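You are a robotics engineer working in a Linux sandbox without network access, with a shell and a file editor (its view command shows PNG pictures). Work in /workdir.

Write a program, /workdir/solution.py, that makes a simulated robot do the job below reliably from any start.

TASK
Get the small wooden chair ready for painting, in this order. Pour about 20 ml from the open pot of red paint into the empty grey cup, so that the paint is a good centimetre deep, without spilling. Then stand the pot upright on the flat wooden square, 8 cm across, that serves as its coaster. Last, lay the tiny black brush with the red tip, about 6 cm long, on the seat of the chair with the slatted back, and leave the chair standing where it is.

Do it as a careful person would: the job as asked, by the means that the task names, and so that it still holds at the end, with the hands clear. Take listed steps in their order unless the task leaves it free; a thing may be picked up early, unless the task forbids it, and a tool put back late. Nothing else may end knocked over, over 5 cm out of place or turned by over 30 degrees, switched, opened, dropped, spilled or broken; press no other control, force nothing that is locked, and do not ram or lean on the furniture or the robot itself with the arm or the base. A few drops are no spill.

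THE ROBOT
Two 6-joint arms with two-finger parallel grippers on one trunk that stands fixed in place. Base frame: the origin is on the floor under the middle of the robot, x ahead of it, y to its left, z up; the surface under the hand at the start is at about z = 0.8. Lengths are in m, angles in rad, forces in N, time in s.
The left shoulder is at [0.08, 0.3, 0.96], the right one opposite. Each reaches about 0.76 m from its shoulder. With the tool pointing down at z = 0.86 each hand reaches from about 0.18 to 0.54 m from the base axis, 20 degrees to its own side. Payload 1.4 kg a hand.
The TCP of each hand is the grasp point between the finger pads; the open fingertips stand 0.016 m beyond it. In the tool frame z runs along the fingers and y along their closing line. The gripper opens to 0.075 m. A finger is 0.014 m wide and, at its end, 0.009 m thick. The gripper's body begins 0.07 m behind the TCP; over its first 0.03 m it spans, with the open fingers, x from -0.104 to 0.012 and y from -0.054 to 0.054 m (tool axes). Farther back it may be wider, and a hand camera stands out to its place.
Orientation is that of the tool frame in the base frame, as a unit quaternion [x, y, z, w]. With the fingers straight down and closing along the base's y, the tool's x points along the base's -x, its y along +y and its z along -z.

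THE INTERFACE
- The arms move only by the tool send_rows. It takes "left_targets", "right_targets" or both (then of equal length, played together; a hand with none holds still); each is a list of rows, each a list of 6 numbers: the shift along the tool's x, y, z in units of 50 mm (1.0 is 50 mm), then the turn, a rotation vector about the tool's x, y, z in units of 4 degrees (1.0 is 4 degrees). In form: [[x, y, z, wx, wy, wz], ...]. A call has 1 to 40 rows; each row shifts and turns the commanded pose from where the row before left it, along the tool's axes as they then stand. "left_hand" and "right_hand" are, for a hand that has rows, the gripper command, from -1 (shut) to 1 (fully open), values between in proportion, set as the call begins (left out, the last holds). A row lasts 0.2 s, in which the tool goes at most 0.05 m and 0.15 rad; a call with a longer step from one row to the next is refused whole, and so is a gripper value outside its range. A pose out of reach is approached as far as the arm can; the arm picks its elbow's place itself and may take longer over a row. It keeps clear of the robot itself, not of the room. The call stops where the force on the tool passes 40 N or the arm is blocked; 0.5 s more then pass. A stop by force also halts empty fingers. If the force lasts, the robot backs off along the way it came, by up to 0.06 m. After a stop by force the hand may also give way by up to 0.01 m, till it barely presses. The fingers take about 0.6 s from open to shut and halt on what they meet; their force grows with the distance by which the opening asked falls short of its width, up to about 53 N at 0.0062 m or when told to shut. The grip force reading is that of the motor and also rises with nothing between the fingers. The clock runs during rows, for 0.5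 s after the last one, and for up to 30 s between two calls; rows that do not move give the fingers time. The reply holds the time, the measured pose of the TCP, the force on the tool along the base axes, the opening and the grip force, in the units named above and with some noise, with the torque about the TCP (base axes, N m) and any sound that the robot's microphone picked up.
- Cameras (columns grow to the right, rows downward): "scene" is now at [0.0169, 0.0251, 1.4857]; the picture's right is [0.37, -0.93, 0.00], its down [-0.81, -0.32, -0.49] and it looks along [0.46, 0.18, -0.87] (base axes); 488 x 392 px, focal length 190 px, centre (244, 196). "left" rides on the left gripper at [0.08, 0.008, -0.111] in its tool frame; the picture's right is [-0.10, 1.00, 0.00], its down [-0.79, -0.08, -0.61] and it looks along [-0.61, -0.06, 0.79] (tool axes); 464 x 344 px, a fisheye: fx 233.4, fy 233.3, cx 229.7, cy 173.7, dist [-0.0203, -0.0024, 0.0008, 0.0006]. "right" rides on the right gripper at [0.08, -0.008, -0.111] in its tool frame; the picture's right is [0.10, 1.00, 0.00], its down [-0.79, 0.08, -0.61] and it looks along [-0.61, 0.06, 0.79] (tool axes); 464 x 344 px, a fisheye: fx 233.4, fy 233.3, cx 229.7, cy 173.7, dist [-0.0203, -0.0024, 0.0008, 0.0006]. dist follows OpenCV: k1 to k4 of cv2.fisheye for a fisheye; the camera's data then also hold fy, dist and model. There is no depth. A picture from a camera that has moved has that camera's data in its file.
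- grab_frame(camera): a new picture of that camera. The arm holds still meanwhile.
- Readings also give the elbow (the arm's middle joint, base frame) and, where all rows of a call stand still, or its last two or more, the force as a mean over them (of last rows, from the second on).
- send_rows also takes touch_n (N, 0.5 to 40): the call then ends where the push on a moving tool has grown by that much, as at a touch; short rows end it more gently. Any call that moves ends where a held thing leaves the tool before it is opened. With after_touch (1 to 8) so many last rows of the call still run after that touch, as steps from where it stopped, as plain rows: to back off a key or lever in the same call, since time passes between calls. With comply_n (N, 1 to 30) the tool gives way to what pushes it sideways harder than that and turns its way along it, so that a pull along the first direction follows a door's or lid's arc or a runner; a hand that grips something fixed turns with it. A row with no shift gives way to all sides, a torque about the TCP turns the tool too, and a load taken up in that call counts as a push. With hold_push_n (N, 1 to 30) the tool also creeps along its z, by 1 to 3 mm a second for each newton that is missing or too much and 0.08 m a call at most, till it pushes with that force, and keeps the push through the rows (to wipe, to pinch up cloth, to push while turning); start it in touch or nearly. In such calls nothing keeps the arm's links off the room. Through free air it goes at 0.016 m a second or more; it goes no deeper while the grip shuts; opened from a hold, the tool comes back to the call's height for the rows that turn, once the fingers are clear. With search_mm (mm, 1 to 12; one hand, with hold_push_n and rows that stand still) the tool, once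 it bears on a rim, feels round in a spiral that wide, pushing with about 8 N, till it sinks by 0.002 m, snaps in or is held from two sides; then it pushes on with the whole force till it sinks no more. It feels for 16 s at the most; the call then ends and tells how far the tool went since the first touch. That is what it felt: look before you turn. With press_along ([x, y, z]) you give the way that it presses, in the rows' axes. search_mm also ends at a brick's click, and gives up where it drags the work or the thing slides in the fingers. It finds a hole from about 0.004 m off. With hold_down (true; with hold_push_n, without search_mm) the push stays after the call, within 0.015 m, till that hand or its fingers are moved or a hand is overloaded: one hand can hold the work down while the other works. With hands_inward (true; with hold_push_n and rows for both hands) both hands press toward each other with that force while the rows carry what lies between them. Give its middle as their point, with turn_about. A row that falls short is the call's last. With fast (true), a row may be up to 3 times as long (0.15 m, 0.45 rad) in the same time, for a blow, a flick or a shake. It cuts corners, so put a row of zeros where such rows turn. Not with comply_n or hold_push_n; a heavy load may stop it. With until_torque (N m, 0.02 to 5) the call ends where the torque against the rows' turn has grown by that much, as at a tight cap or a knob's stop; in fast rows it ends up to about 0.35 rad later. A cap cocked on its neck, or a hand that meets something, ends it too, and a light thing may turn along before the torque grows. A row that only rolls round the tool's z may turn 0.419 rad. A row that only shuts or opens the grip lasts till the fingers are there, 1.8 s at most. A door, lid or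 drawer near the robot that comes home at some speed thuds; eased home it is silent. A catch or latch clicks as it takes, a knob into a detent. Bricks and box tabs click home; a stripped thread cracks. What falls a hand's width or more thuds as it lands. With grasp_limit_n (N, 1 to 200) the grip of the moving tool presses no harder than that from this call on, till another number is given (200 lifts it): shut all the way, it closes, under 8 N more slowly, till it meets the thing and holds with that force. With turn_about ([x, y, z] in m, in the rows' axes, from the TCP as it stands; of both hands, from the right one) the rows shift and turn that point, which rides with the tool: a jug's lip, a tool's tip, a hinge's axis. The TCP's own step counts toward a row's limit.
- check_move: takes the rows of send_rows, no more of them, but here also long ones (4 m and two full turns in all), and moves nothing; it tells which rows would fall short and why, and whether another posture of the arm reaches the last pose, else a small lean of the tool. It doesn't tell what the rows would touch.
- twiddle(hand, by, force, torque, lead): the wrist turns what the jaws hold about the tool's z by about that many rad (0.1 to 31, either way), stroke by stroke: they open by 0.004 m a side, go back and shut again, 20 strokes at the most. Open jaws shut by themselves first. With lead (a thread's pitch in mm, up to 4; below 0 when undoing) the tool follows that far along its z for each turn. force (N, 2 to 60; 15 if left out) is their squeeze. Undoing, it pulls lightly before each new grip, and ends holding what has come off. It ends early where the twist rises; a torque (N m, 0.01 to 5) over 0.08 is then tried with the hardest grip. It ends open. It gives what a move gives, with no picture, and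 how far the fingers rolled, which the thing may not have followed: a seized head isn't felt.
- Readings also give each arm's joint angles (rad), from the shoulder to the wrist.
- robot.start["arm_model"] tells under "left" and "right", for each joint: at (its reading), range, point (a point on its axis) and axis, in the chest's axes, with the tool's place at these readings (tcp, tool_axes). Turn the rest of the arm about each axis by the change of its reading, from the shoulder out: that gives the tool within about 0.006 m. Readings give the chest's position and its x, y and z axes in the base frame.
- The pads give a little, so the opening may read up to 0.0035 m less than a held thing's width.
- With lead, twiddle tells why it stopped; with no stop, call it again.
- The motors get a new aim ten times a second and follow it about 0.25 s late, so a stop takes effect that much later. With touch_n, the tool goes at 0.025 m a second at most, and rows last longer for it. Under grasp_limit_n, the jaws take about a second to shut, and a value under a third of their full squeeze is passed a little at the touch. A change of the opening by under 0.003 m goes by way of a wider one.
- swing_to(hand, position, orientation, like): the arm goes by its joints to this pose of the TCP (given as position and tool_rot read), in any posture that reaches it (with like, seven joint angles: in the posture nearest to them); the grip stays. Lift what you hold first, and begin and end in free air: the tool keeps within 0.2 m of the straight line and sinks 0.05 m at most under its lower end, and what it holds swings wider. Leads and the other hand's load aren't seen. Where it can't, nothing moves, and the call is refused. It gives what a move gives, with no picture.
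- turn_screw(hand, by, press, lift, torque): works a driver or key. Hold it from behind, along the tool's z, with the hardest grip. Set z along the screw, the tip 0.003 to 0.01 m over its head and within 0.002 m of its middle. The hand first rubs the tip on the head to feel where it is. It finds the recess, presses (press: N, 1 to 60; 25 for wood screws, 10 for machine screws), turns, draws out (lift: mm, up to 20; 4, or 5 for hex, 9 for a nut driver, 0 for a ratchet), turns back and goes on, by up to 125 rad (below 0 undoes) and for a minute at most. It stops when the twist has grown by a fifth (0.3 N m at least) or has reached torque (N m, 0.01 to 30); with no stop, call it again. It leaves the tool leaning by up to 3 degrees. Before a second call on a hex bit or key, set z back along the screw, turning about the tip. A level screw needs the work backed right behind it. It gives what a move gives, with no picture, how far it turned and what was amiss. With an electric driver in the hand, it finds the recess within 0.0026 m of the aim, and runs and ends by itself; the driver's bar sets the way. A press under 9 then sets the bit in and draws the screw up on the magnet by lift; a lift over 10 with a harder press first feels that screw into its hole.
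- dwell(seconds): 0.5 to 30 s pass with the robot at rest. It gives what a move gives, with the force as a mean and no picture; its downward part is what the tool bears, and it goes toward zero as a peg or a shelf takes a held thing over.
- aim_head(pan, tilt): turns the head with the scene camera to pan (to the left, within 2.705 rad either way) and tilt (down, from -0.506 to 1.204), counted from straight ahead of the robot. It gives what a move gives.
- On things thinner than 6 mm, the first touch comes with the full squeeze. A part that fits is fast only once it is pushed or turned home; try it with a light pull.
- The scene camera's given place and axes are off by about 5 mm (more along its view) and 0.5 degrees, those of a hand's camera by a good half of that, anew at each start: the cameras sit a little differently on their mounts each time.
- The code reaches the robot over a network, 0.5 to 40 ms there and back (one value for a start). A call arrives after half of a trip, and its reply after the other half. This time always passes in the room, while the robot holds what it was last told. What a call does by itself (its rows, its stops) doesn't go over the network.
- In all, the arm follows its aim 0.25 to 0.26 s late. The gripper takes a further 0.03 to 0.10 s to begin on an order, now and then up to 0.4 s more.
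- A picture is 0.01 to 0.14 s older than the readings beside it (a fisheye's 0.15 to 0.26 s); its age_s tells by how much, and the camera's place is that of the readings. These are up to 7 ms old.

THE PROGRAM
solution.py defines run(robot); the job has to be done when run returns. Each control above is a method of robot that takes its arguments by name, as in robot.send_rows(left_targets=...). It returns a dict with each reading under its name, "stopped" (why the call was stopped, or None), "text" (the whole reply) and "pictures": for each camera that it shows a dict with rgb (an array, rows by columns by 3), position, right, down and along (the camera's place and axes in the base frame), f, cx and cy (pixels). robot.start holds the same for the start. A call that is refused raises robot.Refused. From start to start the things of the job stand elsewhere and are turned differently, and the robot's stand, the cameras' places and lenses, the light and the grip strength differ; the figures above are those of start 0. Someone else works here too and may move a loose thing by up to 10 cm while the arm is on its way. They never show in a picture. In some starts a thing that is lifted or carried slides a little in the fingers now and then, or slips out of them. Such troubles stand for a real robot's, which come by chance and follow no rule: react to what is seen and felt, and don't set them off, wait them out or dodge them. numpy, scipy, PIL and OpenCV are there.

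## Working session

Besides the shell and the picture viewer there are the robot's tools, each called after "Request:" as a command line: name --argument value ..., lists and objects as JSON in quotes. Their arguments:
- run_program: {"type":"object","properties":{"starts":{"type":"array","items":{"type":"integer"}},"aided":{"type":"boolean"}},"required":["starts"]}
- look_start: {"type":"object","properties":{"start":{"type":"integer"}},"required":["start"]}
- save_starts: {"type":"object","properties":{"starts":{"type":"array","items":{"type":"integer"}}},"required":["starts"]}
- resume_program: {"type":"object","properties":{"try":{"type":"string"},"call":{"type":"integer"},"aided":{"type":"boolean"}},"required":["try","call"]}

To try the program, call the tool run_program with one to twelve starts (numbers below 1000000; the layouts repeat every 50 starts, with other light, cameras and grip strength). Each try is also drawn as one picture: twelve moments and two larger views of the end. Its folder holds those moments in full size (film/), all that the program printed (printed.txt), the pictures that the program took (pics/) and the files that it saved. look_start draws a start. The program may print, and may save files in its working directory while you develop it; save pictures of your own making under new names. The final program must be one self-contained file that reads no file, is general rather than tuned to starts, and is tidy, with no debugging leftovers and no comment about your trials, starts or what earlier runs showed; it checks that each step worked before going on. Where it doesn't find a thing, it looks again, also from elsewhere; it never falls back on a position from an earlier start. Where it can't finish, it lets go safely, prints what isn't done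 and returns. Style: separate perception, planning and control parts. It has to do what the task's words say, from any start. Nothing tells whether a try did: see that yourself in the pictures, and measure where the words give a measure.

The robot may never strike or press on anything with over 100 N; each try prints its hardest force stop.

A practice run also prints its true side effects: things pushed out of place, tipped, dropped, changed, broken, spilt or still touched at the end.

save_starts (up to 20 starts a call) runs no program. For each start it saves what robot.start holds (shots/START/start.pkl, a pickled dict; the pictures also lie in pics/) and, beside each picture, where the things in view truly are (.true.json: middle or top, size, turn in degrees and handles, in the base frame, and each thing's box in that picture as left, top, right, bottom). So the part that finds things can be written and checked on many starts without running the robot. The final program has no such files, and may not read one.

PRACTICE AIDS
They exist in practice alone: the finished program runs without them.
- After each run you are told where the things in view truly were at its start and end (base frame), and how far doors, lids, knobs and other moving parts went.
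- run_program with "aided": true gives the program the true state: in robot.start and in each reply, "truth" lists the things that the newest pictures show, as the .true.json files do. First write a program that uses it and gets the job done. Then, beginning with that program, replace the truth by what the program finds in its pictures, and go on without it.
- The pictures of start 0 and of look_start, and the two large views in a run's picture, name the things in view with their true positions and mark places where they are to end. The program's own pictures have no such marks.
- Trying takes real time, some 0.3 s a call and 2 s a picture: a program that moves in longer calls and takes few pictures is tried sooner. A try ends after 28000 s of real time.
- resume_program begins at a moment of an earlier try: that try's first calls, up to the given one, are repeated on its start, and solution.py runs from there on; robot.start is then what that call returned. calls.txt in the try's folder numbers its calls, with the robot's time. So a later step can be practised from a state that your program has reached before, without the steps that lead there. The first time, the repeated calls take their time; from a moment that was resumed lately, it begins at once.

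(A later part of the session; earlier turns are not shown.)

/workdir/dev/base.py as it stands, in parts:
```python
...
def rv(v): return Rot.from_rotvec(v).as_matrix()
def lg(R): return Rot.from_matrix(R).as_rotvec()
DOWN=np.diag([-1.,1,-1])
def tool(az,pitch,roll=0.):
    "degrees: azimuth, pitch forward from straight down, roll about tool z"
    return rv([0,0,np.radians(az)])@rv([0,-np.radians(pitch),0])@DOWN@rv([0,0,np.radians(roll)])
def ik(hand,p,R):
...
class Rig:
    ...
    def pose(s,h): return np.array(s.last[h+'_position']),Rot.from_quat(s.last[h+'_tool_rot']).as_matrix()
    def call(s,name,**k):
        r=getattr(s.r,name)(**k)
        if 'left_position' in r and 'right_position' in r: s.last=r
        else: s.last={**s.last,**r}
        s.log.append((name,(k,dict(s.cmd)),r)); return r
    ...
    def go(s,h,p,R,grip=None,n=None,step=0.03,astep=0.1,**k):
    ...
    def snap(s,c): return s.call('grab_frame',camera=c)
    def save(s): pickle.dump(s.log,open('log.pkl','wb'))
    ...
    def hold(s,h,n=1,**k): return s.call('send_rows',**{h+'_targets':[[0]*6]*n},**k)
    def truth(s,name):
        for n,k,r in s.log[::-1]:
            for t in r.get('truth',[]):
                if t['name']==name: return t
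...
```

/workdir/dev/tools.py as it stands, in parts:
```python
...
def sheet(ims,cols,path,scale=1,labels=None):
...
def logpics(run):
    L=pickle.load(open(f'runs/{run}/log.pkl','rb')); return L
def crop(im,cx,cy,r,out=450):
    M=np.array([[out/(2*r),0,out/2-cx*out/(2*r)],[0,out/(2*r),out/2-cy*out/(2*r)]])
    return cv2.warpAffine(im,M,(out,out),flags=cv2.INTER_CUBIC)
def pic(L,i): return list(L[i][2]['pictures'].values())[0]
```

View /workdir/pics/a.png

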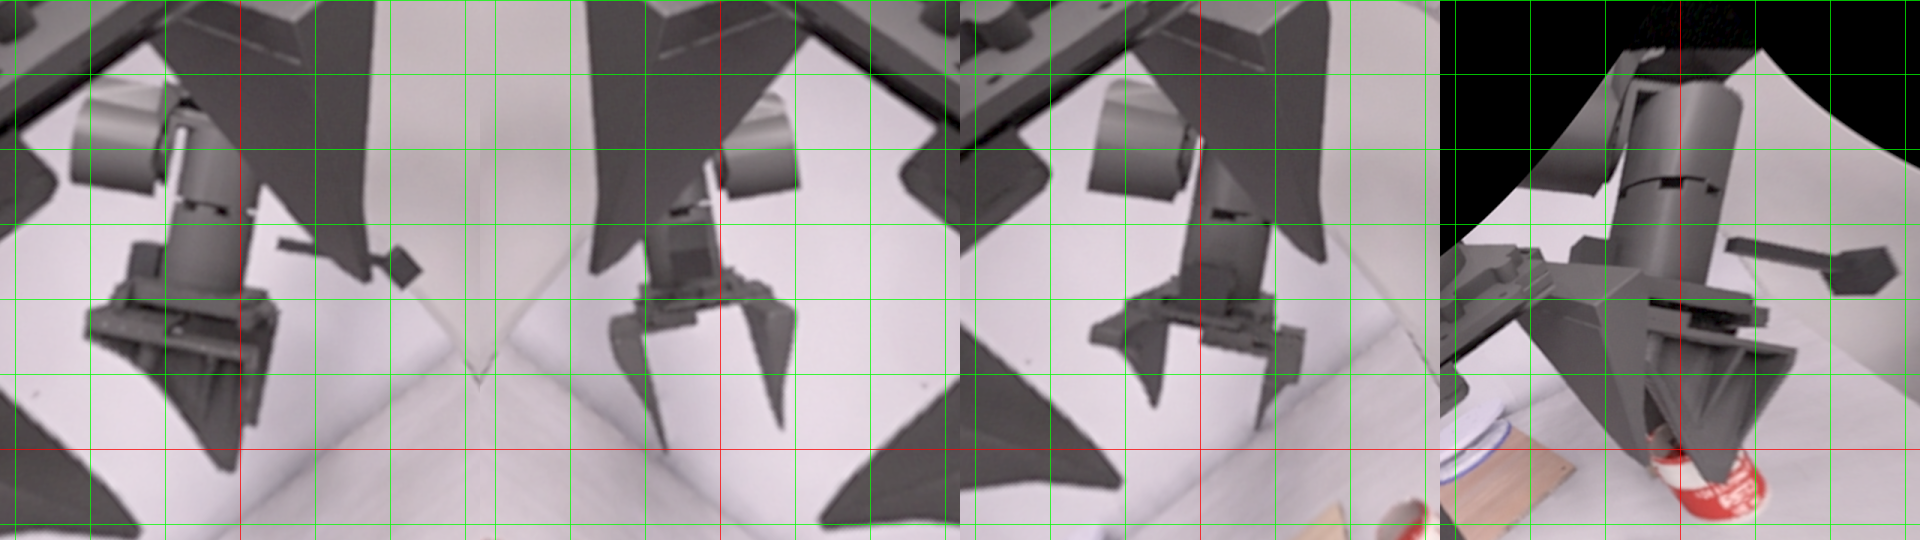

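```bash
cd /workdir && cat > dev/e2.py <<'E'
def run(robot):
    g=Rig(robot)
    try:
        for h in('left','right'):
            p=g.cmd[h][0]; g.go(h,p+[0,0,0.10],DOWN); g.go(h,p+[0,0,0.17],tool(0,25))
        pot=np.array(g.truth('pot of red paint')['centre']); cup=np.array(g.truth('paint mixing cup')['centre'])
        g.go('left',[.52,.17,1.03],tool(-25,20)); g.go('left',[.55,.17,.97],tool(-25,20)); g.snap('left')
        az=np.degrees(np.arctan2(pot[1]+.3,pot[0]-.06)); R=tool(az,40); off=np.array([0.005,-0.009,0]); P=pot+[0,0,0.004]+off
        g.go('right',P-0.06*R[:,2]+[0,0,0.06],R)
        g.go('right',P-0.06*R[:,2],R); g.snap('right')
        g.go('right',P,R,step=0.01); g.snap('right')
        r=g.hold('right',1,right_hand=-1,grasp_limit_n=25); g.snap('right'); print(g.truth('pot of red paint'))
        c,C=g.cmd['right']; g.go('right',c+[0,0,0.07],C,step=0.01); g.snap('right'); t=g.truth('pot of red paint'); print(t,g.pose('right')[0])
        az2=np.degrees(np.arctan2(cup[1]+.3,cup[0]-.06)); R0=tool(az2,40); a=np.radians(az2); er=np.array([np.cos(a),np.sin(a),0]); et=np.array([-er[1],er[0],0])
        lip=0.022*et+[0,0,0.020]
        for ang in [0,20,25,30,35,40,45,50,55,30,0]:
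            T=rv(-er*np.radians(ang)); hz=0.032+max(0,40-ang)*0.0007
            L=cup+[0,0,0.023+hz]-0.008*et+off; p=L-T@lip
            g.go('right',p,T@R0,step=0.012,astep=0.03); g.snap('left'); 
            if 30<ang: g.call('dwell',seconds=3); g.snap('left')
            if ang in(0,50): g.snap('right')
            t=g.truth('pot of red paint'); print(ang,t['centre'],t['tilt'],np.round(np.array(t['centre'])-(g.pose('right')[0]+T@[0,0,-0.004]),4))
        print(g.truth('paint mixing cup'))
        co=np.array(g.truth('seat blank')['centre']); az=np.degrees(np.arctan2(co[1]+.3,co[0]-.06)); R=tool(az,40)
        g.go('right',co+[0,0,0.10],R,step=0.015); g.snap('right'); co=np.array(g.truth('seat blank')['centre'])+off
        g.go('right',co+[0,0,0.05],R,step=0.015); g.snap('right')
        for i in range(10):
            c,C=g.cmd['right']; g.go('right',c-[0,0,0.004],C); print(g.pose('right')[0],g.truth('pot of red paint')['centre'],g.truth('pot of red paint')['tilt'])
        g.hold('right',1,right_hand=1); c,C=g.cmd['right']; g.go('right',c-0.05*C[:,2]+[0,0,0.03],C,step=0.01); g.snap('right')
        g.go('left',[.57,.08,.93],tool(-35,15)); g.snap('left'); g.snap('scene')
    finally: g.save()
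E
cat dev/base.py dev/e2.py > solution.py
```

```text
(no output)
```

Request:
run_program --starts '[13]' --aided true

```text
start 13: the program ran to its end; ended at 74 s after 71 calls; force stops 0; side effects: none; picture: runs/004_start13/film.png
truly, at the start (base frame, m): pot of red paint middle [0.453, -0.091, 0.823], turned -33.0 degrees; paint mixing cup middle [0.576, -0.003, 0.823], turned -65.0 degrees; seat blank middle [0.567, -0.215, 0.804], turned 6.0 degrees; stubby brush middle [0.428, 0.171, 0.802], turned 172.0 degrees; small wooden chair middle [0.509, 0.312, 0.885], turned 89.0 degrees; rinsing glass middle [0.715, 0.305, 0.846], turned 180.0 degrees; lid of the green paint middle [0.72, 0.195, 0.845], turned 180.0 degrees; pot of green paint middle [0.72, 0.195, 0.823], turned 180.0 degrees; model table middle [0.76, 0.425, 0.85], turned 172.0 degrees; lid of the red paint middle [0.75, 0.1, 0.806], turned -180.0 degrees; lid of the blue paint middle [0.8, 0.195, 0.845], turned 180.0 degrees; pot of blue paint middle [0.8, 0.195, 0.823], turned 180.0 degrees
truly, at the end (base frame, m): pot of red paint middle [0.582, -0.219, 0.832], turned -51.0 degrees; paint mixing cup middle [0.567, 0.02, 0.823], turned -58.0 degrees; seat blank middle [0.568, -0.215, 0.804], turned 6.0 degrees; stubby brush middle [0.428, 0.171, 0.802], turned 172.0 degrees; small wooden chair middle [0.509, 0.312, 0.885], turned 89.0 degrees; lid of the green paint middle [0.72, 0.195, 0.845], turned 180.0 degrees; pot of green paint middle [0.72, 0.195, 0.823], turned 180.0 degrees; lid of the red paint middle [0.75, 0.1, 0.806], turned -180.0 degrees; rinsing glass middle [0.715, 0.305, 0.846], turned 180.0 degrees; lid of the blue paint middle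 [0.8, 0.195, 0.845], turned 180.0 degrees; pot of blue paint middle [0.8, 0.195, 0.823], turned 180.0 degrees; model table middle [0.76, 0.425, 0.85], turned 172.0 degrees; red art brush middle [0.875, 0.265, 0.805], turned 3.0 degrees; blue art brush middle [0.88, 0.305, 0.805], turned -3.0 degrees; stirring stick middle [0.93, 0.145, 0.802], turned -4.0 degrees
truly, parts that move: teach arm fore link turns from 0 (shut) to 100 (open) degrees: 0 at the start, 0 to 0 on the way, 0 at the end; teach arm hand turns from 0 (shut) to 110 (open) degrees: 0 at the start, 0 to 0 on the way, 0 at the end
  0.0109 -0.0021]
{'name': 'paint mixing cup', 'centre': [0.567, 0.02, 0.823], 'size': [0.061, 0.059, 0.046], 'yaw': -58.0, 'tilt': 0, 'foot_top_z': [0.8, 0.846]}
go right [ 0.567 -0.215  0.904] err mm [-5.  -0.4 -9.2] deg [-0.2  1.7  0.2] F [7.1, 1.0, -0.6] w 0.045 None t 61.0 []
go right [ 0.572 -0.224  0.854] err mm [-3.5  0.1  3.2] deg [ 0.1  0.2 -0.2] F [2.7, 0.6, 1.5] w 0.045 None t 62.3 []
go right [ 0.572 -0.224  0.85 ] err mm [-3.   0.4  4.3] deg [ 0.1  0.1 -0.2] F [-0.3, 0.3, 1.5] w 0.045 None t 63.1 []
[ 0.569  -0.2236  0.8543] [0.569, -0.219, 0.851] 0
go right [ 0.572 -0.224  0.846] err mm [-3.4  0.3  4.2] deg [ 0.1  0.2 -0.2] F [-0.4, -0.2, 1.0] w 0.045 None t 63.8 []
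[ 0.5686 -0.2237  0.8502] [0.568, -0.219, 0.847] 0
go right [ 0.572 -0.224  0.842] err mm [-2.4  0.2  4.1] deg [ 0.1  0.1 -0.2] F [-0.4, 0.5, 1.2] w 0.045 None t 64.5 []
[ 0.5696 -0.2238  0.8461] [0.569, -0.219, 0.843] 0
go right [ 0.572 -0.224  0.838] err mm [-2.9  0.3  4.6] deg [ 0.1  0.1 -0.2] F [0.5, 0.1, 1.8] w 0.045 None t 65.2 []
[ 0.5691 -0.2237  0.8426] [0.569, -0.219, 0.839] 0
go right [ 0.572 -0.224  0.834] err mm [-2.2 -0.7  3.9] deg [ 0.2  0.2 -0.3] F [-0.5, -0.1, 1.3] w 0.045 None t 66.0 []
[ 0.5698 -0.2247  0.8379] [0.57, -0.22, 0.834] 0
go right [ 0.572 -0.224  0.83 ] err mm [-1.3 -0.5  5.9] deg [ 0.2 -0.1 -0.2] F [-0.1, 0.5, 2.2] w 0.045 None t 66.7 []
[ 0.5707 -0.2245  0.8359] [0.571, -0.22, 0.833] 1
go right [ 0.572 -0.224  0.826] err mm [ 1.4 -0.2  9.8] deg [ 0.3 -0.8 -0.1] F [-0.1, 0.1, 2.7] w 0.045 None t 67.4 []
[ 0.5734 -0.2242  0.8358] [0.573, -0.22, 0.833] 1
go right [ 0.572 -0.224  0.822] err mm [ 5.3  0.3 13.4] deg [ 0.4 -1.7 -0.1] F [-0.8, 0.0, 3.6] w 0.045 None t 68.1 []
[ 0.5773 -0.2237  0.8354] [0.577, -0.219, 0.833] 2
go right [ 0.572 -0.224  0.818] err mm [ 7.5  0.9 17.3] deg [ 0.6 -2.5 -0.2] F [-0.1, 0.5, 5.2] w 0.045 None t 68.8 []
[ 0.5795 -0.2231  0.8353] [0.58, -0.219, 0.834] 3
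go right [ 0.572 -0.224  0.814] err mm [ 9.3  1.1 21.1] deg [ 0.7 -3.  -0.2] F [-1.9, -0.5, 4.7] w 0.045 None t 69.6 []
[ 0.5813 -0.2229  0.8351] [0.582, -0.219, 0.834] 3
go right [ 0.54  -0.229  0.882] err mm [ 1.8  0.3 -3.1] deg [ 0.2 -0.1 -0.2] F [4.0, -0.7, -1.4] w 0.075 None t 73.0 []
IK bad left [0.57 0.08 0.93] (np.False_, array([-0.40706819,  1.1785787 ,  0.24      ,  1.46639542, -0.05240618,
        0.19703418]), np.float64(0.5585560872053622))
go left [0.57 0.08 0.93] err mm [-19.3  69.4  30.5] deg [-2.3 -3.8  8.1] F [1.5, -0.7, 1.4] w 0.0752 None t 74.0 []
```

```bash
cd /workdir; grep -E "^[0-9]+ \[|^\{" runs/004_start13/printed.txt | cut -c1-200 | head -24; python3 -c "
from tools import *
L=logpics('004_start13')
prev=None
for i,(n,k,r) in enumerate(L):
    ex=[l for l in r['text'].split('\n') if not any(l.startswith(x) for x in ['time_s','left_','right_','chest','head pan','taken','left joints','right joints'])]
    if ex: print(i,n,ex)
    t=[x['centre'] for x in r.get('truth',[]) if x['name']=='paint mixing cup']
    if t and t!=prev: print(i,t); prev=t
ims=[];lab=[]
for i,(n,k,r) in enumerate(L):
    for c,p in r.get('pictures',{}).items():
        if c=='left' and i>16: ims.append(crop(p['rgb'],95,135,80,300)[::-1,::-1]); lab.append(i)
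sheet(ims[:18],6,'pics/a.png',labels=lab)
"
```

```text
{'name': 'pot of red paint', 'centre': [0.454, -0.092, 0.824], 'size': [0.048, 0.048, 0.047], 'yaw': -33.0, 'tilt': 0, 'foot_top_z': [0.8, 0.847]}
{'name': 'pot of red paint', 'centre': [0.451, -0.093, 0.881], 'size': [0.048, 0.048, 0.047], 'yaw': -33.0, 'tilt': 1, 'foot_top_z': [0.857, 0.905]} [ 0.4529 -0.1027  0.8861]
0 [0.587, -0.028, 0.88] 1 [-0.0045  0.0107 -0.0014]
20 [0.596, -0.04, 0.881] 19 [-0.0012  0.0055  0.0002]
25 [0.596, -0.042, 0.879] 24 [-0.0017  0.0045  0.0002]
30 [0.597, -0.044, 0.88] 28 [-0.0016  0.0027  0.0015]
35 [0.598, -0.046, 0.881] 33 [-0.0013  0.0015  0.0018]
40 [0.596, -0.048, 0.877] 38 [-0.0026  0.0004  0.003 ]
45 [0.597, -0.049, 0.882] 43 [-0.0027 -0.0009  0.0035]
50 [0.598, -0.05, 0.889] 48 [-0.0026 -0.0019  0.0053]
55 [0.597, -0.052, 0.891] 53 [-0.0034 -0.004   0.0061]
30 [0.592, -0.043, 0.861] 30 [-0.0029  0.0053  0.0011]
0 [0.586, -0.029, 0.866] 2 [-0.0045  0.0109 -0.0021]
{'name': 'paint mixing cup', 'centre': [0.567, 0.02, 0.823], 'size': [0.061, 0.059, 0.046], 'yaw': -58.0, 'tilt': 0, 'foot_top_z': [0.8, 0.846]}
0 [[0.576, -0.003, 0.823]]
5 send_rows ['left hand out of reach, approached as far as the arm can: row 7 (row 7: joint 4 at its end (1 is at the shoulder); short by 0.008 m and 0.017 rad)']
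47 [[0.574, 0.001, 0.823]]
49 [[0.567, 0.02, 0.823]]
69 send_rows ["left hand out of reach, approached as far as the arm can: row 2 (row 2: the arm can't take that pose from this posture; short by 0.018 m and 0.035 rad)"]
```

View /workdir/pics/a.png

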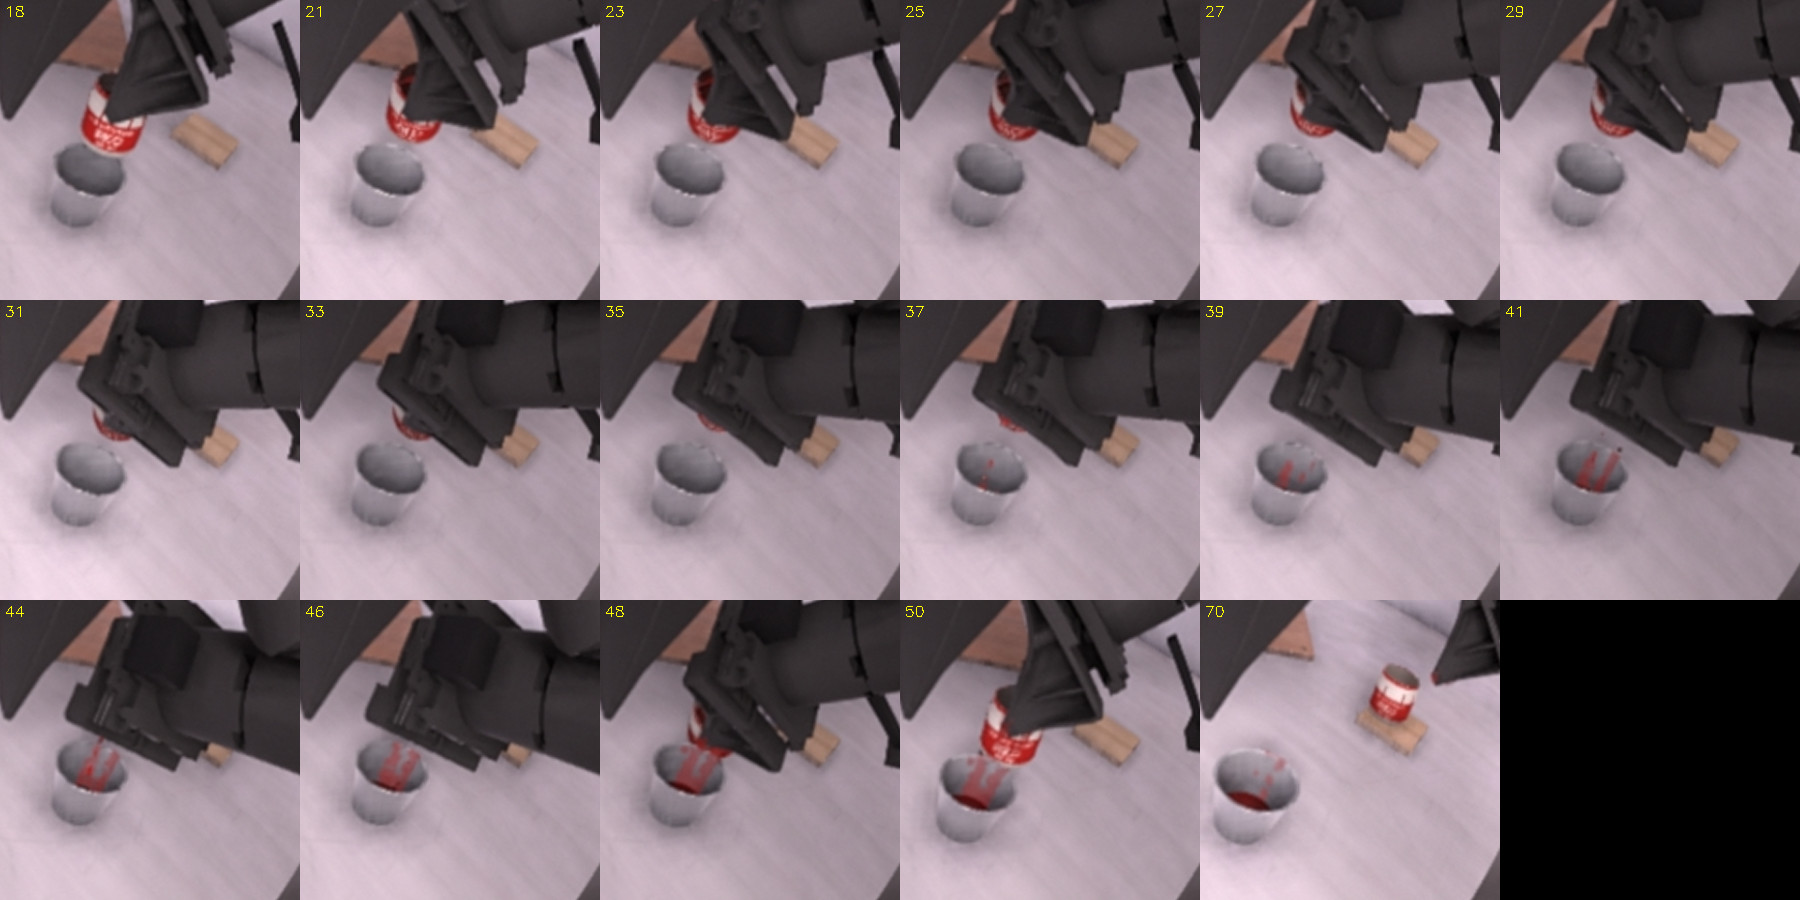

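```bash
cd /workdir; python3 -c "
from tools import *
L=logpics('004_start13')
ims=[];lab=[]
for i,(n,k,r) in enumerate(L):
    for c,p in r.get('pictures',{}).items():
        if c=='right' and i>16: ims.append(crop(p['rgb'],232,120,120,400)[::-1,::-1]); lab.append(i)
ims.append(crop(pic(L,71)['rgb'],250,165,40,400)); lab.append(71)
sheet(ims,4,'pics/a.png',labels=lab)
for i in (17,20,22,24,26,30,34,38,43,47,49):
    r=L[i][2]; c=L[i][1][1]['right']; print(i,np.round((np.array(r['right_position'])-c[0])*1000,1),np.round(np.degrees(lg(Rot.from_quat(r['right_tool_rot']).as_matrix()@c[1].T)),1) if 0 else '',r['right_joint angles'])
"
```

```text
17 [-4.5 -0.7 -0.6]  [0.449, 0.881, 0.0, 1.044, 0.532, 1.531, -0.047]
20 [-2.2 -1.5  3.9]  [0.534, 0.873, 0.0, 1.107, 0.438, 1.841, -0.211]
22 [-2.3 -1.5  2.7]  [0.557, 0.88, 0.0, 1.126, 0.405, 1.92, -0.25]
24 [-1.9 -0.9  3.3]  [0.578, 0.887, 0.0, 1.143, 0.367, 1.991, -0.3]
26 [-1.3 -1.   5.3]  [0.597, 0.894, 0.0, 1.161, 0.321, 2.068, -0.351]
30 [-2.4 -1.5  0.5]  [0.62, 0.909, 0.0, 1.187, 0.267, 2.149, -0.4]
34 [-1.3 -0.9  2.3]  [0.637, 0.918, 0.0, 1.194, 0.223, 2.215, -0.463]
38 [-0.5 -0.9  4.7]  [0.654, 0.925, 0.0, 1.218, 0.15, 2.288, -0.534]
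43 [-0.7 -1.1  2.9]  [0.672, 0.942, 0.0, 1.232, 0.082, 2.361, -0.606]
47 [ -5.6  -2.5 -15.3]  [0.583, 0.915, 0.0, 1.157, 0.354, 2.005, -0.312]
49 [ -5.5  -1.9 -13.9]  [0.45, 0.901, 0.0, 1.052, 0.522, 1.532, -0.059]
```

View /workdir/pics/a.png

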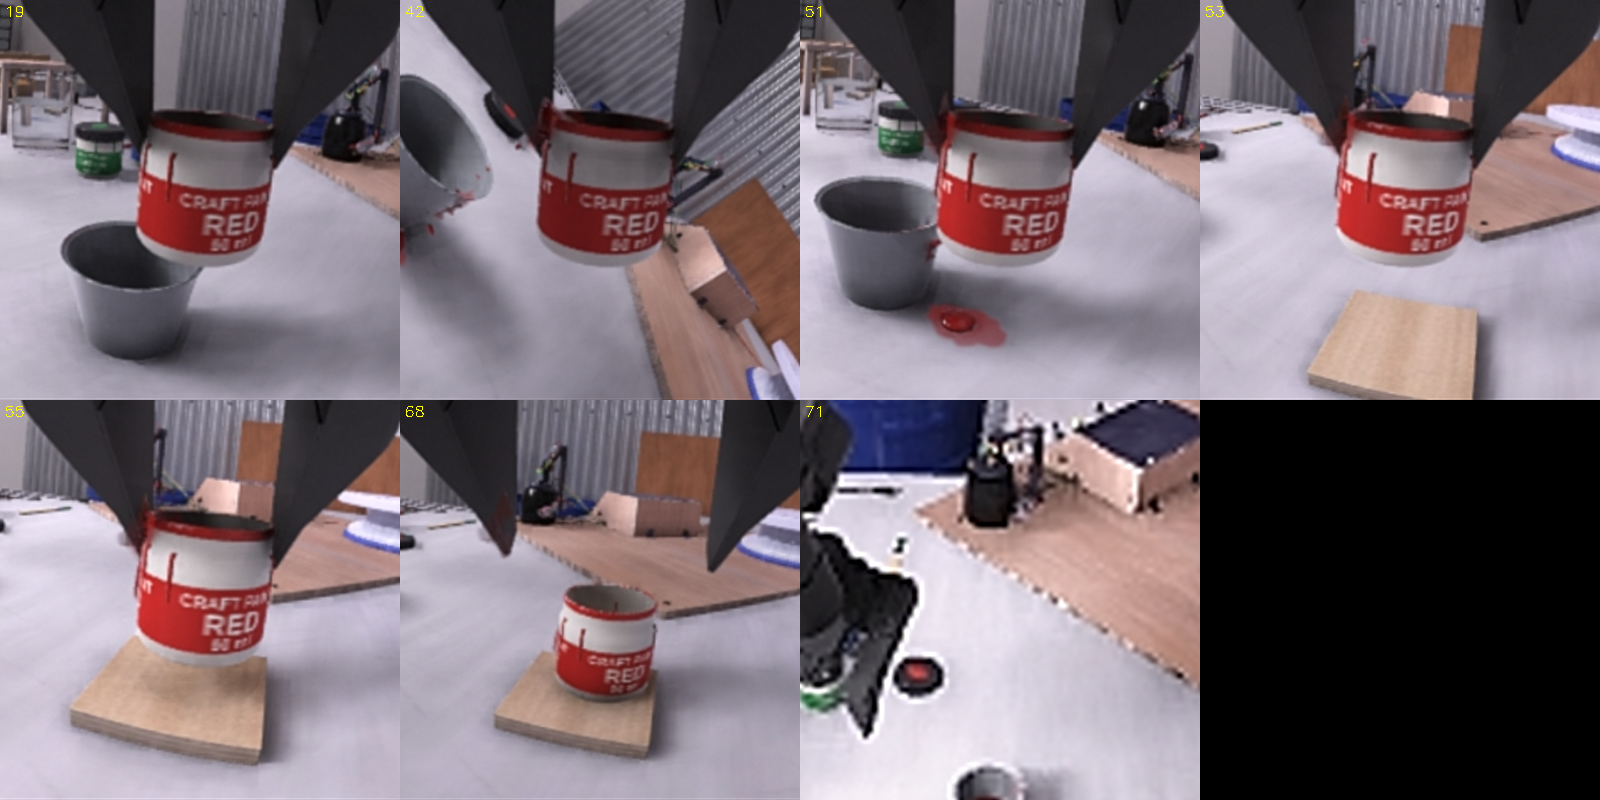

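```bash
cd /workdir; cat > dev/k1.py <<'E'
exec(open('dev/base.py').read())
def maxreach(R,z,off):
    best=0
    for r in np.arange(0.78,0.3,-0.005):
        p=np.array([0.06+r,-0.3,z])-off
        ok,j,D=ik('right',p,R)
        if ok and D<0.510: return r
    return 0
print('upright reach'); 
for th in (0,10,20,30,40,45,50,55,60): print(th,max((round(maxreach(tool(az,th),0.83,np.zeros(3)),3),az) for az in range(-120,121,20)),end='; ')
print()
for th in (10,20,30,40,50):
  row=[]
  for d in (0,30,45,55,65,90,120,135,150,180):
    best=(0,0)
    for az in range(-150,151,10):
        rs=[]
        for al in (38,64):
            a=np.radians(az+d); dv=np.array([np.cos(a),np.sin(a),0]); T=rv(np.cross([0,0,1],dv)*np.radians(al))
            lip=T@(0.022*dv+[0,0,0.022])
            rs.append(maxreach(T@tool(az,th),0.89,lip-0.012*dv))
        if min(rs)>best[0]: best=(round(float(min(rs)),3),az)
    row.append((d,best))
  print(th,row)
E
python3 dev/k1.py
```

```text
upright reach
0 (np.float64(0.535), 120); 10 (np.float64(0.515), 100); 20 (np.float64(0.555), 20); 30 (np.float64(0.6), 0); 40 (np.float64(0.64), 0); 45 (np.float64(0.66), 0); 50 (np.float64(0.68), 0); 55 (np.float64(0.695), 0); 60 (np.float64(0.715), 0); 
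10 [(0, (0.57, -120)), (30, (0.59, 100)), (45, (0.615, 100)), (55, (0.64, 110)), (65, (0.645, 110)), (90, (0.645, 90)), (120, (0.645, 60)), (135, (0.645, 40)), (150, (0.645, 30)), (180, (0.645, 0))]
20 [(0, (0.55, -120)), (30, (0.585, 100)), (45, (0.61, 100)), (55, (0.625, 100)), (65, (0.635, 100)), (90, (0.65, 70)), (120, (0.665, 40)), (135, (0.675, 40)), (150, (0.675, 10)), (180, (0.68, -10))]
30 [(0, (0.53, -120)), (30, (0.58, 100)), (45, (0.605, 100)), (55, (0.62, 90)), (65, (0.63, 70)), (90, (0.665, 50)), (120, (0.69, 30)), (135, (0.7, 20)), (150, (0.705, 10)), (180, (0.71, -10))]
40 [(0, (0.505, -110)), (30, (0.57, 80)), (45, (0.6, 60)), (55, (0.625, 60)), (65, (0.645, 60)), (90, (0.685, 40)), (120, (0.715, 20)), (135, (0.725, 20)), (150, (0.73, 10)), (180, (0.735, 0))]
50 [(0, (0.49, -90)), (30, (0.575, 60)), (45, (0.62, 50)), (55, (0.64, 40)), (65, (0.66, 30)), (90, (0.705, 30)), (120, (0.735, 20)), (135, (0.74, 10)), (150, (0.745, 10)), (180, (0.735, 0))]
```

```bash
cd /workdir && cat > dev/e3.py <<'E'
def run(robot):
    g=Rig(robot)
    try:
        for h in('left','right'):
            p=g.cmd[h][0]; g.go(h,p+[0,0,0.10],DOWN); g.go(h,p+[0,0,0.17],tool(0,25))
        pot=np.array(g.truth('pot of red paint')['centre']); cup=np.array(g.truth('paint mixing cup')['centre'])
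        g.go('left',[.52,.17,1.03],tool(-25,25)); g.go('left',[.56,.15,.93],tool(-25,25)); g.snap('left')
        az=np.degrees(np.arctan2(pot[1]+.3,pot[0]-.06)); R=tool(az,20); off=np.array([0.005,-0.009,0]); P=pot+[0,0,0.004]+off
        g.go('right',P-0.06*R[:,2]+[0,0,0.06],R); g.snap('right')
        g.go('right',P-0.06*R[:,2],R); g.snap('right')
        g.go('right',P,R,step=0.01); g.snap('right')
        r=g.hold('right',1,right_hand=-1,grasp_limit_n=25); g.snap('right'); t=g.truth('pot of red paint'); print(t)
        inhand=np.array(t['centre'])-g.pose('right')[0]
        c,C=g.cmd['right']; g.go('right',c+[0,0,0.08],C,step=0.01); g.snap('right'); t=g.truth('pot of red paint'); print(t,g.pose('right')[0])
        az2=np.degrees(np.arctan2(cup[1]+.3,cup[0]-.06)); R0=tool(az2,20); a=np.radians(az2); er=np.array([np.cos(a),np.sin(a),0]); et=np.array([-er[1],er[0],0])
        lip=-0.022*er+[0,0,0.0235]; err=-inhand
        for ang in [15,30,35,40,45,50,55,30,10]:
            T=rv(-et*np.radians(ang)); hz=0.015+0.047*np.cos(np.radians(ang))
            L=cup+[0,0,0.023+hz]-0.008*er-max(0,30-ang)*0.002*er; pc=L-T@lip
            g.go('right',pc+err,T@R0,step=0.012,astep=0.03); g.snap('right')
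            t=g.truth('pot of red paint'); e=pc-t['centre']; print(ang,t['centre'],t['tilt'],np.round(e,4),np.round(np.array(t['centre'])-g.pose('right')[0],4))
            err=err+e; g.go('right',pc+err,T@R0); g.snap('left')
            if 30<ang: g.call('dwell',seconds=3); g.snap('left'); g.snap('right')
        g.go('right',P+[0,0,0.09],R,step=0.015); g.snap('right'); g.call('dwell',seconds=5); g.snap('left')
        g.go('left',[.53,.08,.93],tool(-35,18)); g.snap('left'); g.snap('scene')
    finally: g.save()
E
cat dev/base.py dev/e3.py > solution.py
```

```text
(no output)
```

Request:
run_program --starts '[13]' --aided true

```text
start 13: the program ran to its end; ended at 71 s after 75 calls; force stops 0; side effects: red paint is still touched; picture: runs/005_start13/film.png
truly, at the start (base frame, m): pot of red paint middle [0.453, -0.091, 0.823], turned -33.0 degrees; paint mixing cup middle [0.576, -0.003, 0.823], turned -65.0 degrees; seat blank middle [0.567, -0.215, 0.804], turned 6.0 degrees; stubby brush middle [0.428, 0.171, 0.802], turned 172.0 degrees; small wooden chair middle [0.509, 0.312, 0.885], turned 89.0 degrees; rinsing glass middle [0.715, 0.305, 0.846], turned 180.0 degrees; lid of the green paint middle [0.72, 0.195, 0.845], turned 180.0 degrees; pot of green paint middle [0.72, 0.195, 0.823], turned 180.0 degrees; model table middle [0.76, 0.425, 0.85], turned 172.0 degrees; lid of the red paint middle [0.75, 0.1, 0.806], turned -180.0 degrees; lid of the blue paint middle [0.8, 0.195, 0.845], turned 180.0 degrees; pot of blue paint middle [0.8, 0.195, 0.823], turned 180.0 degrees
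truly, at the end (base frame, m): pot of red paint middle [0.453, -0.088, 0.904], turned -32.0 degrees; paint mixing cup middle [0.591, 0.007, 0.823], turned -70.0 degrees; seat blank middle [0.567, -0.215, 0.804], turned 6.0 degrees; stubby brush middle [0.428, 0.171, 0.802], turned 172.0 degrees; small wooden chair middle [0.509, 0.312, 0.885], turned 89.0 degrees; lid of the green paint middle [0.72, 0.195, 0.845], turned 180.0 degrees; pot of green paint middle [0.72, 0.195, 0.823], turned 180.0 degrees; lid of the red paint middle [0.75, 0.1, 0.806], turned -180.0 degrees; lid of the blue paint middle [0.8, 0.195, 0.845], turned 180.0 degrees; rinsing glass middle [0.715, 0.305, 0.846], turned 180.0 degrees; pot of blue paint middle [0.8, 0.195, 0.823], turned 180.0 degrees; model table middle [0.76, 0.425, 0.85], turned 172.0 degrees; red art brush middle [0.875, 0.265, 0.805], turned 3.0 degrees; stirring stick middle [0.93, 0.145, 0.802], turned -4.0 degrees; blue art brush middle [0.88, 0.305, 0.805], turned -3.0 degrees
truly, parts that move: teach arm fore link turns from 0 (shut) to 100 (open) degrees: 0 at the start, 0 to 0 on the way, 0 at the end; teach arm hand turns from 0 (shut) to 110 (open) degrees: 0 at the start, 0 to 0 on the way, 0 at the end
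1, -1.3, -2.6] w 0.0454 None t 25.7 []
go right [0.604 0.002 0.903] err mm [ -4.   -2.7 -14.6] deg [-1.   1.9 -0.2] F [10.9, 6.4, -1.2] w 0.0454 None t 26.8 []
35 [0.596, 0.01, 0.893] 32 [ 0.0004 -0.0013 -0.0001] [-0.0038  0.0102  0.0045]
go right [0.604 0.001 0.903] err mm [ -3.9  -2.  -14.9] deg [-1.   1.9 -0.2] F [8.6, 5.4, -0.9] w 0.0454 None t 27.6 []
go right [0.605 0.001 0.903] err mm [ -3.8  -1.6 -16.1] deg [-0.9  2.  -0. ] F [7.3, 3.5, -1.4] w 0.0454 None t 32.3 []
40 [0.596, 0.01, 0.894] 37 [ 0.0008 -0.001  -0.0009] [-0.0047  0.0102  0.0068]
go right [0.605 0.    0.902] err mm [ -4.2  -1.7 -15.8] deg [-1.   1.9 -0.2] F [5.8, 3.1, -0.8] w 0.0454 None t 33.0 []
go right [0.606 0.    0.902] err mm [ -3.8  -1.6 -15.8] deg [-1.1  2.  -0.1] F [5.4, 2.7, -2.4] w 0.0454 None t 37.7 []
45 [0.596, 0.01, 0.896] 42 [ 0.001  -0.0009 -0.0028] [-0.0057  0.0111  0.0094]
go right [ 0.606 -0.     0.9  ] err mm [ -3.6  -0.1 -11.3] deg [-0.8  1.4 -0.2] F [3.0, 2.4, -0.8] w 0.0451 None t 39.0 []
go right [ 0.606 -0.     0.899] err mm [ -3.    0.1 -11.3] deg [-0.8  1.6 -0.2] F [5.1, 3.1, -0.6] w 0.0451 None t 43.7 []
50 [0.597, 0.01, 0.9] 47 [-0.0001 -0.001  -0.007 ] [-0.0064  0.0104  0.0119]
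go right [ 0.606 -0.001  0.892] err mm [-2.6  0.9 -3.8] deg [-0.4  1.  -0.2] F [1.7, 1.6, -0.3] w 0.0451 None t 44.4 []
go right [ 0.606 -0.002  0.892] err mm [-1.8  0.9  2.3] deg [-0.3  0.6 -0.2] F [0.0, 0.6, 1.3] w 0.045 None t 49.1 []
55 [0.597, 0.01, 0.909] 54 [-0.0003 -0.0011 -0.0165] [-0.0073  0.0107  0.0148]
go right [ 0.606 -0.003  0.875] err mm [-2.5  1.1  1.3] deg [-0.4  0.7 -0.1] F [1.2, 0.2, 1.8] w 0.045 None t 49.9 []
go right [ 0.605 -0.003  0.875] err mm [-3.6 -0.7  0.6] deg [-0.1  0.3 -0. ] F [-5.2, -2.4, -0.5] w 0.045 None t 57.0 []
30 [0.596, 0.007, 0.88] 29 [-0.0002  0.0014  0.0124] [-0.0053  0.0109  0.0042]
go right [ 0.605 -0.002  0.888] err mm [-4.3 -2.2 -7.2] deg [-0.5  1.1  0.1] F [-5.5, -3.3, -2.1] w 0.045 None t 57.7 []
go right [ 0.566 -0.024  0.883] err mm [-1.8 -1.4  2.8] deg [ 0.  0. -0.] F [-6.5, -3.2, -2.0] w 0.045 None t 60.7 []
10 [0.556, -0.017, 0.88] 9 [0.0007 0.0029 0.008 ] [-0.0078  0.0087 -0.006 ]
go right [ 0.566 -0.021  0.891] err mm [-1.1 -2.5  1.6] deg [ 0.   0.1 -0. ] F [-5.8, -3.6, -1.2] w 0.045 None t 61.4 []
go right [ 0.458 -0.1    0.917] err mm [ 0.5  2.1 -4.3] deg [-0.1  0.2  0.1] F [5.7, 4.2, -0.5] w 0.045 None t 64.0 []
go left [0.53 0.08 0.93] err mm [1.5 0.  2.4] deg [-0.5 -0.3  0.4] F [8.3, -3.5, 2.7] w 0.0752 None t 70.6 []
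```

```bash
cd /workdir; cat >> dev/tools.py <<'E'
def events(L,names=('paint mixing cup',)):
    prev={}
    for i,(n,k,r) in enumerate(L):
        ex=[l for l in r['text'].split('\n') if not any(l.startswith(x) for x in ['time_s','left_','right_','chest','head pan','taken','left joints','right joints'])]
        if ex: print(i,n,ex)
        for x in r.get('truth',[]):
            if x['name'] in names and x['centre']!=prev.get(x['name']): print(i,x['name'],x['centre']); prev[x['name']]=x['centre']
def frames(L,cam,lo=0,hi=9999):
    return [(i,r['pictures'][cam]) for i,(n,k,r) in enumerate(L) if cam in r.get('pictures',{}) and lo<=i<=hi]
E
grep -E "^[0-9]+ \[" runs/005_start13/printed.txt | head -2; python3 -c "
from tools import *
L=logpics('005_start13'); events(L)
F=frames(L,'left',20); ims=[crop(p['rgb'],70,150,70,300)[::-1,::-1] for i,p in F[:-1]]+[crop(F[-1][1]['rgb'],150,150,70,300)[::-1,::-1]]; lab=[i for i,p in F]
F=[f for f in frames(L,'right',20)]; F=F[0::2]; ims+=[crop(p['rgb'],232,110,110,300)[::-1,::-1] for i,p in F]; lab+=[i for i,p in F]
sheet(ims,6,'pics/a.png',labels=lab)
"
```

```text
15 [0.565, -0.011, 0.893] 14 [ 0.0018  0.0027 -0.0036] [-0.0049  0.0086 -0.0043]
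30 [0.595, 0.009, 0.887] 27 [ 0.0008 -0.0006  0.0054] [-0.0042  0.0092  0.0025]
0 paint mixing cup [0.576, -0.003, 0.823]
69 paint mixing cup [0.591, 0.007, 0.823]
```

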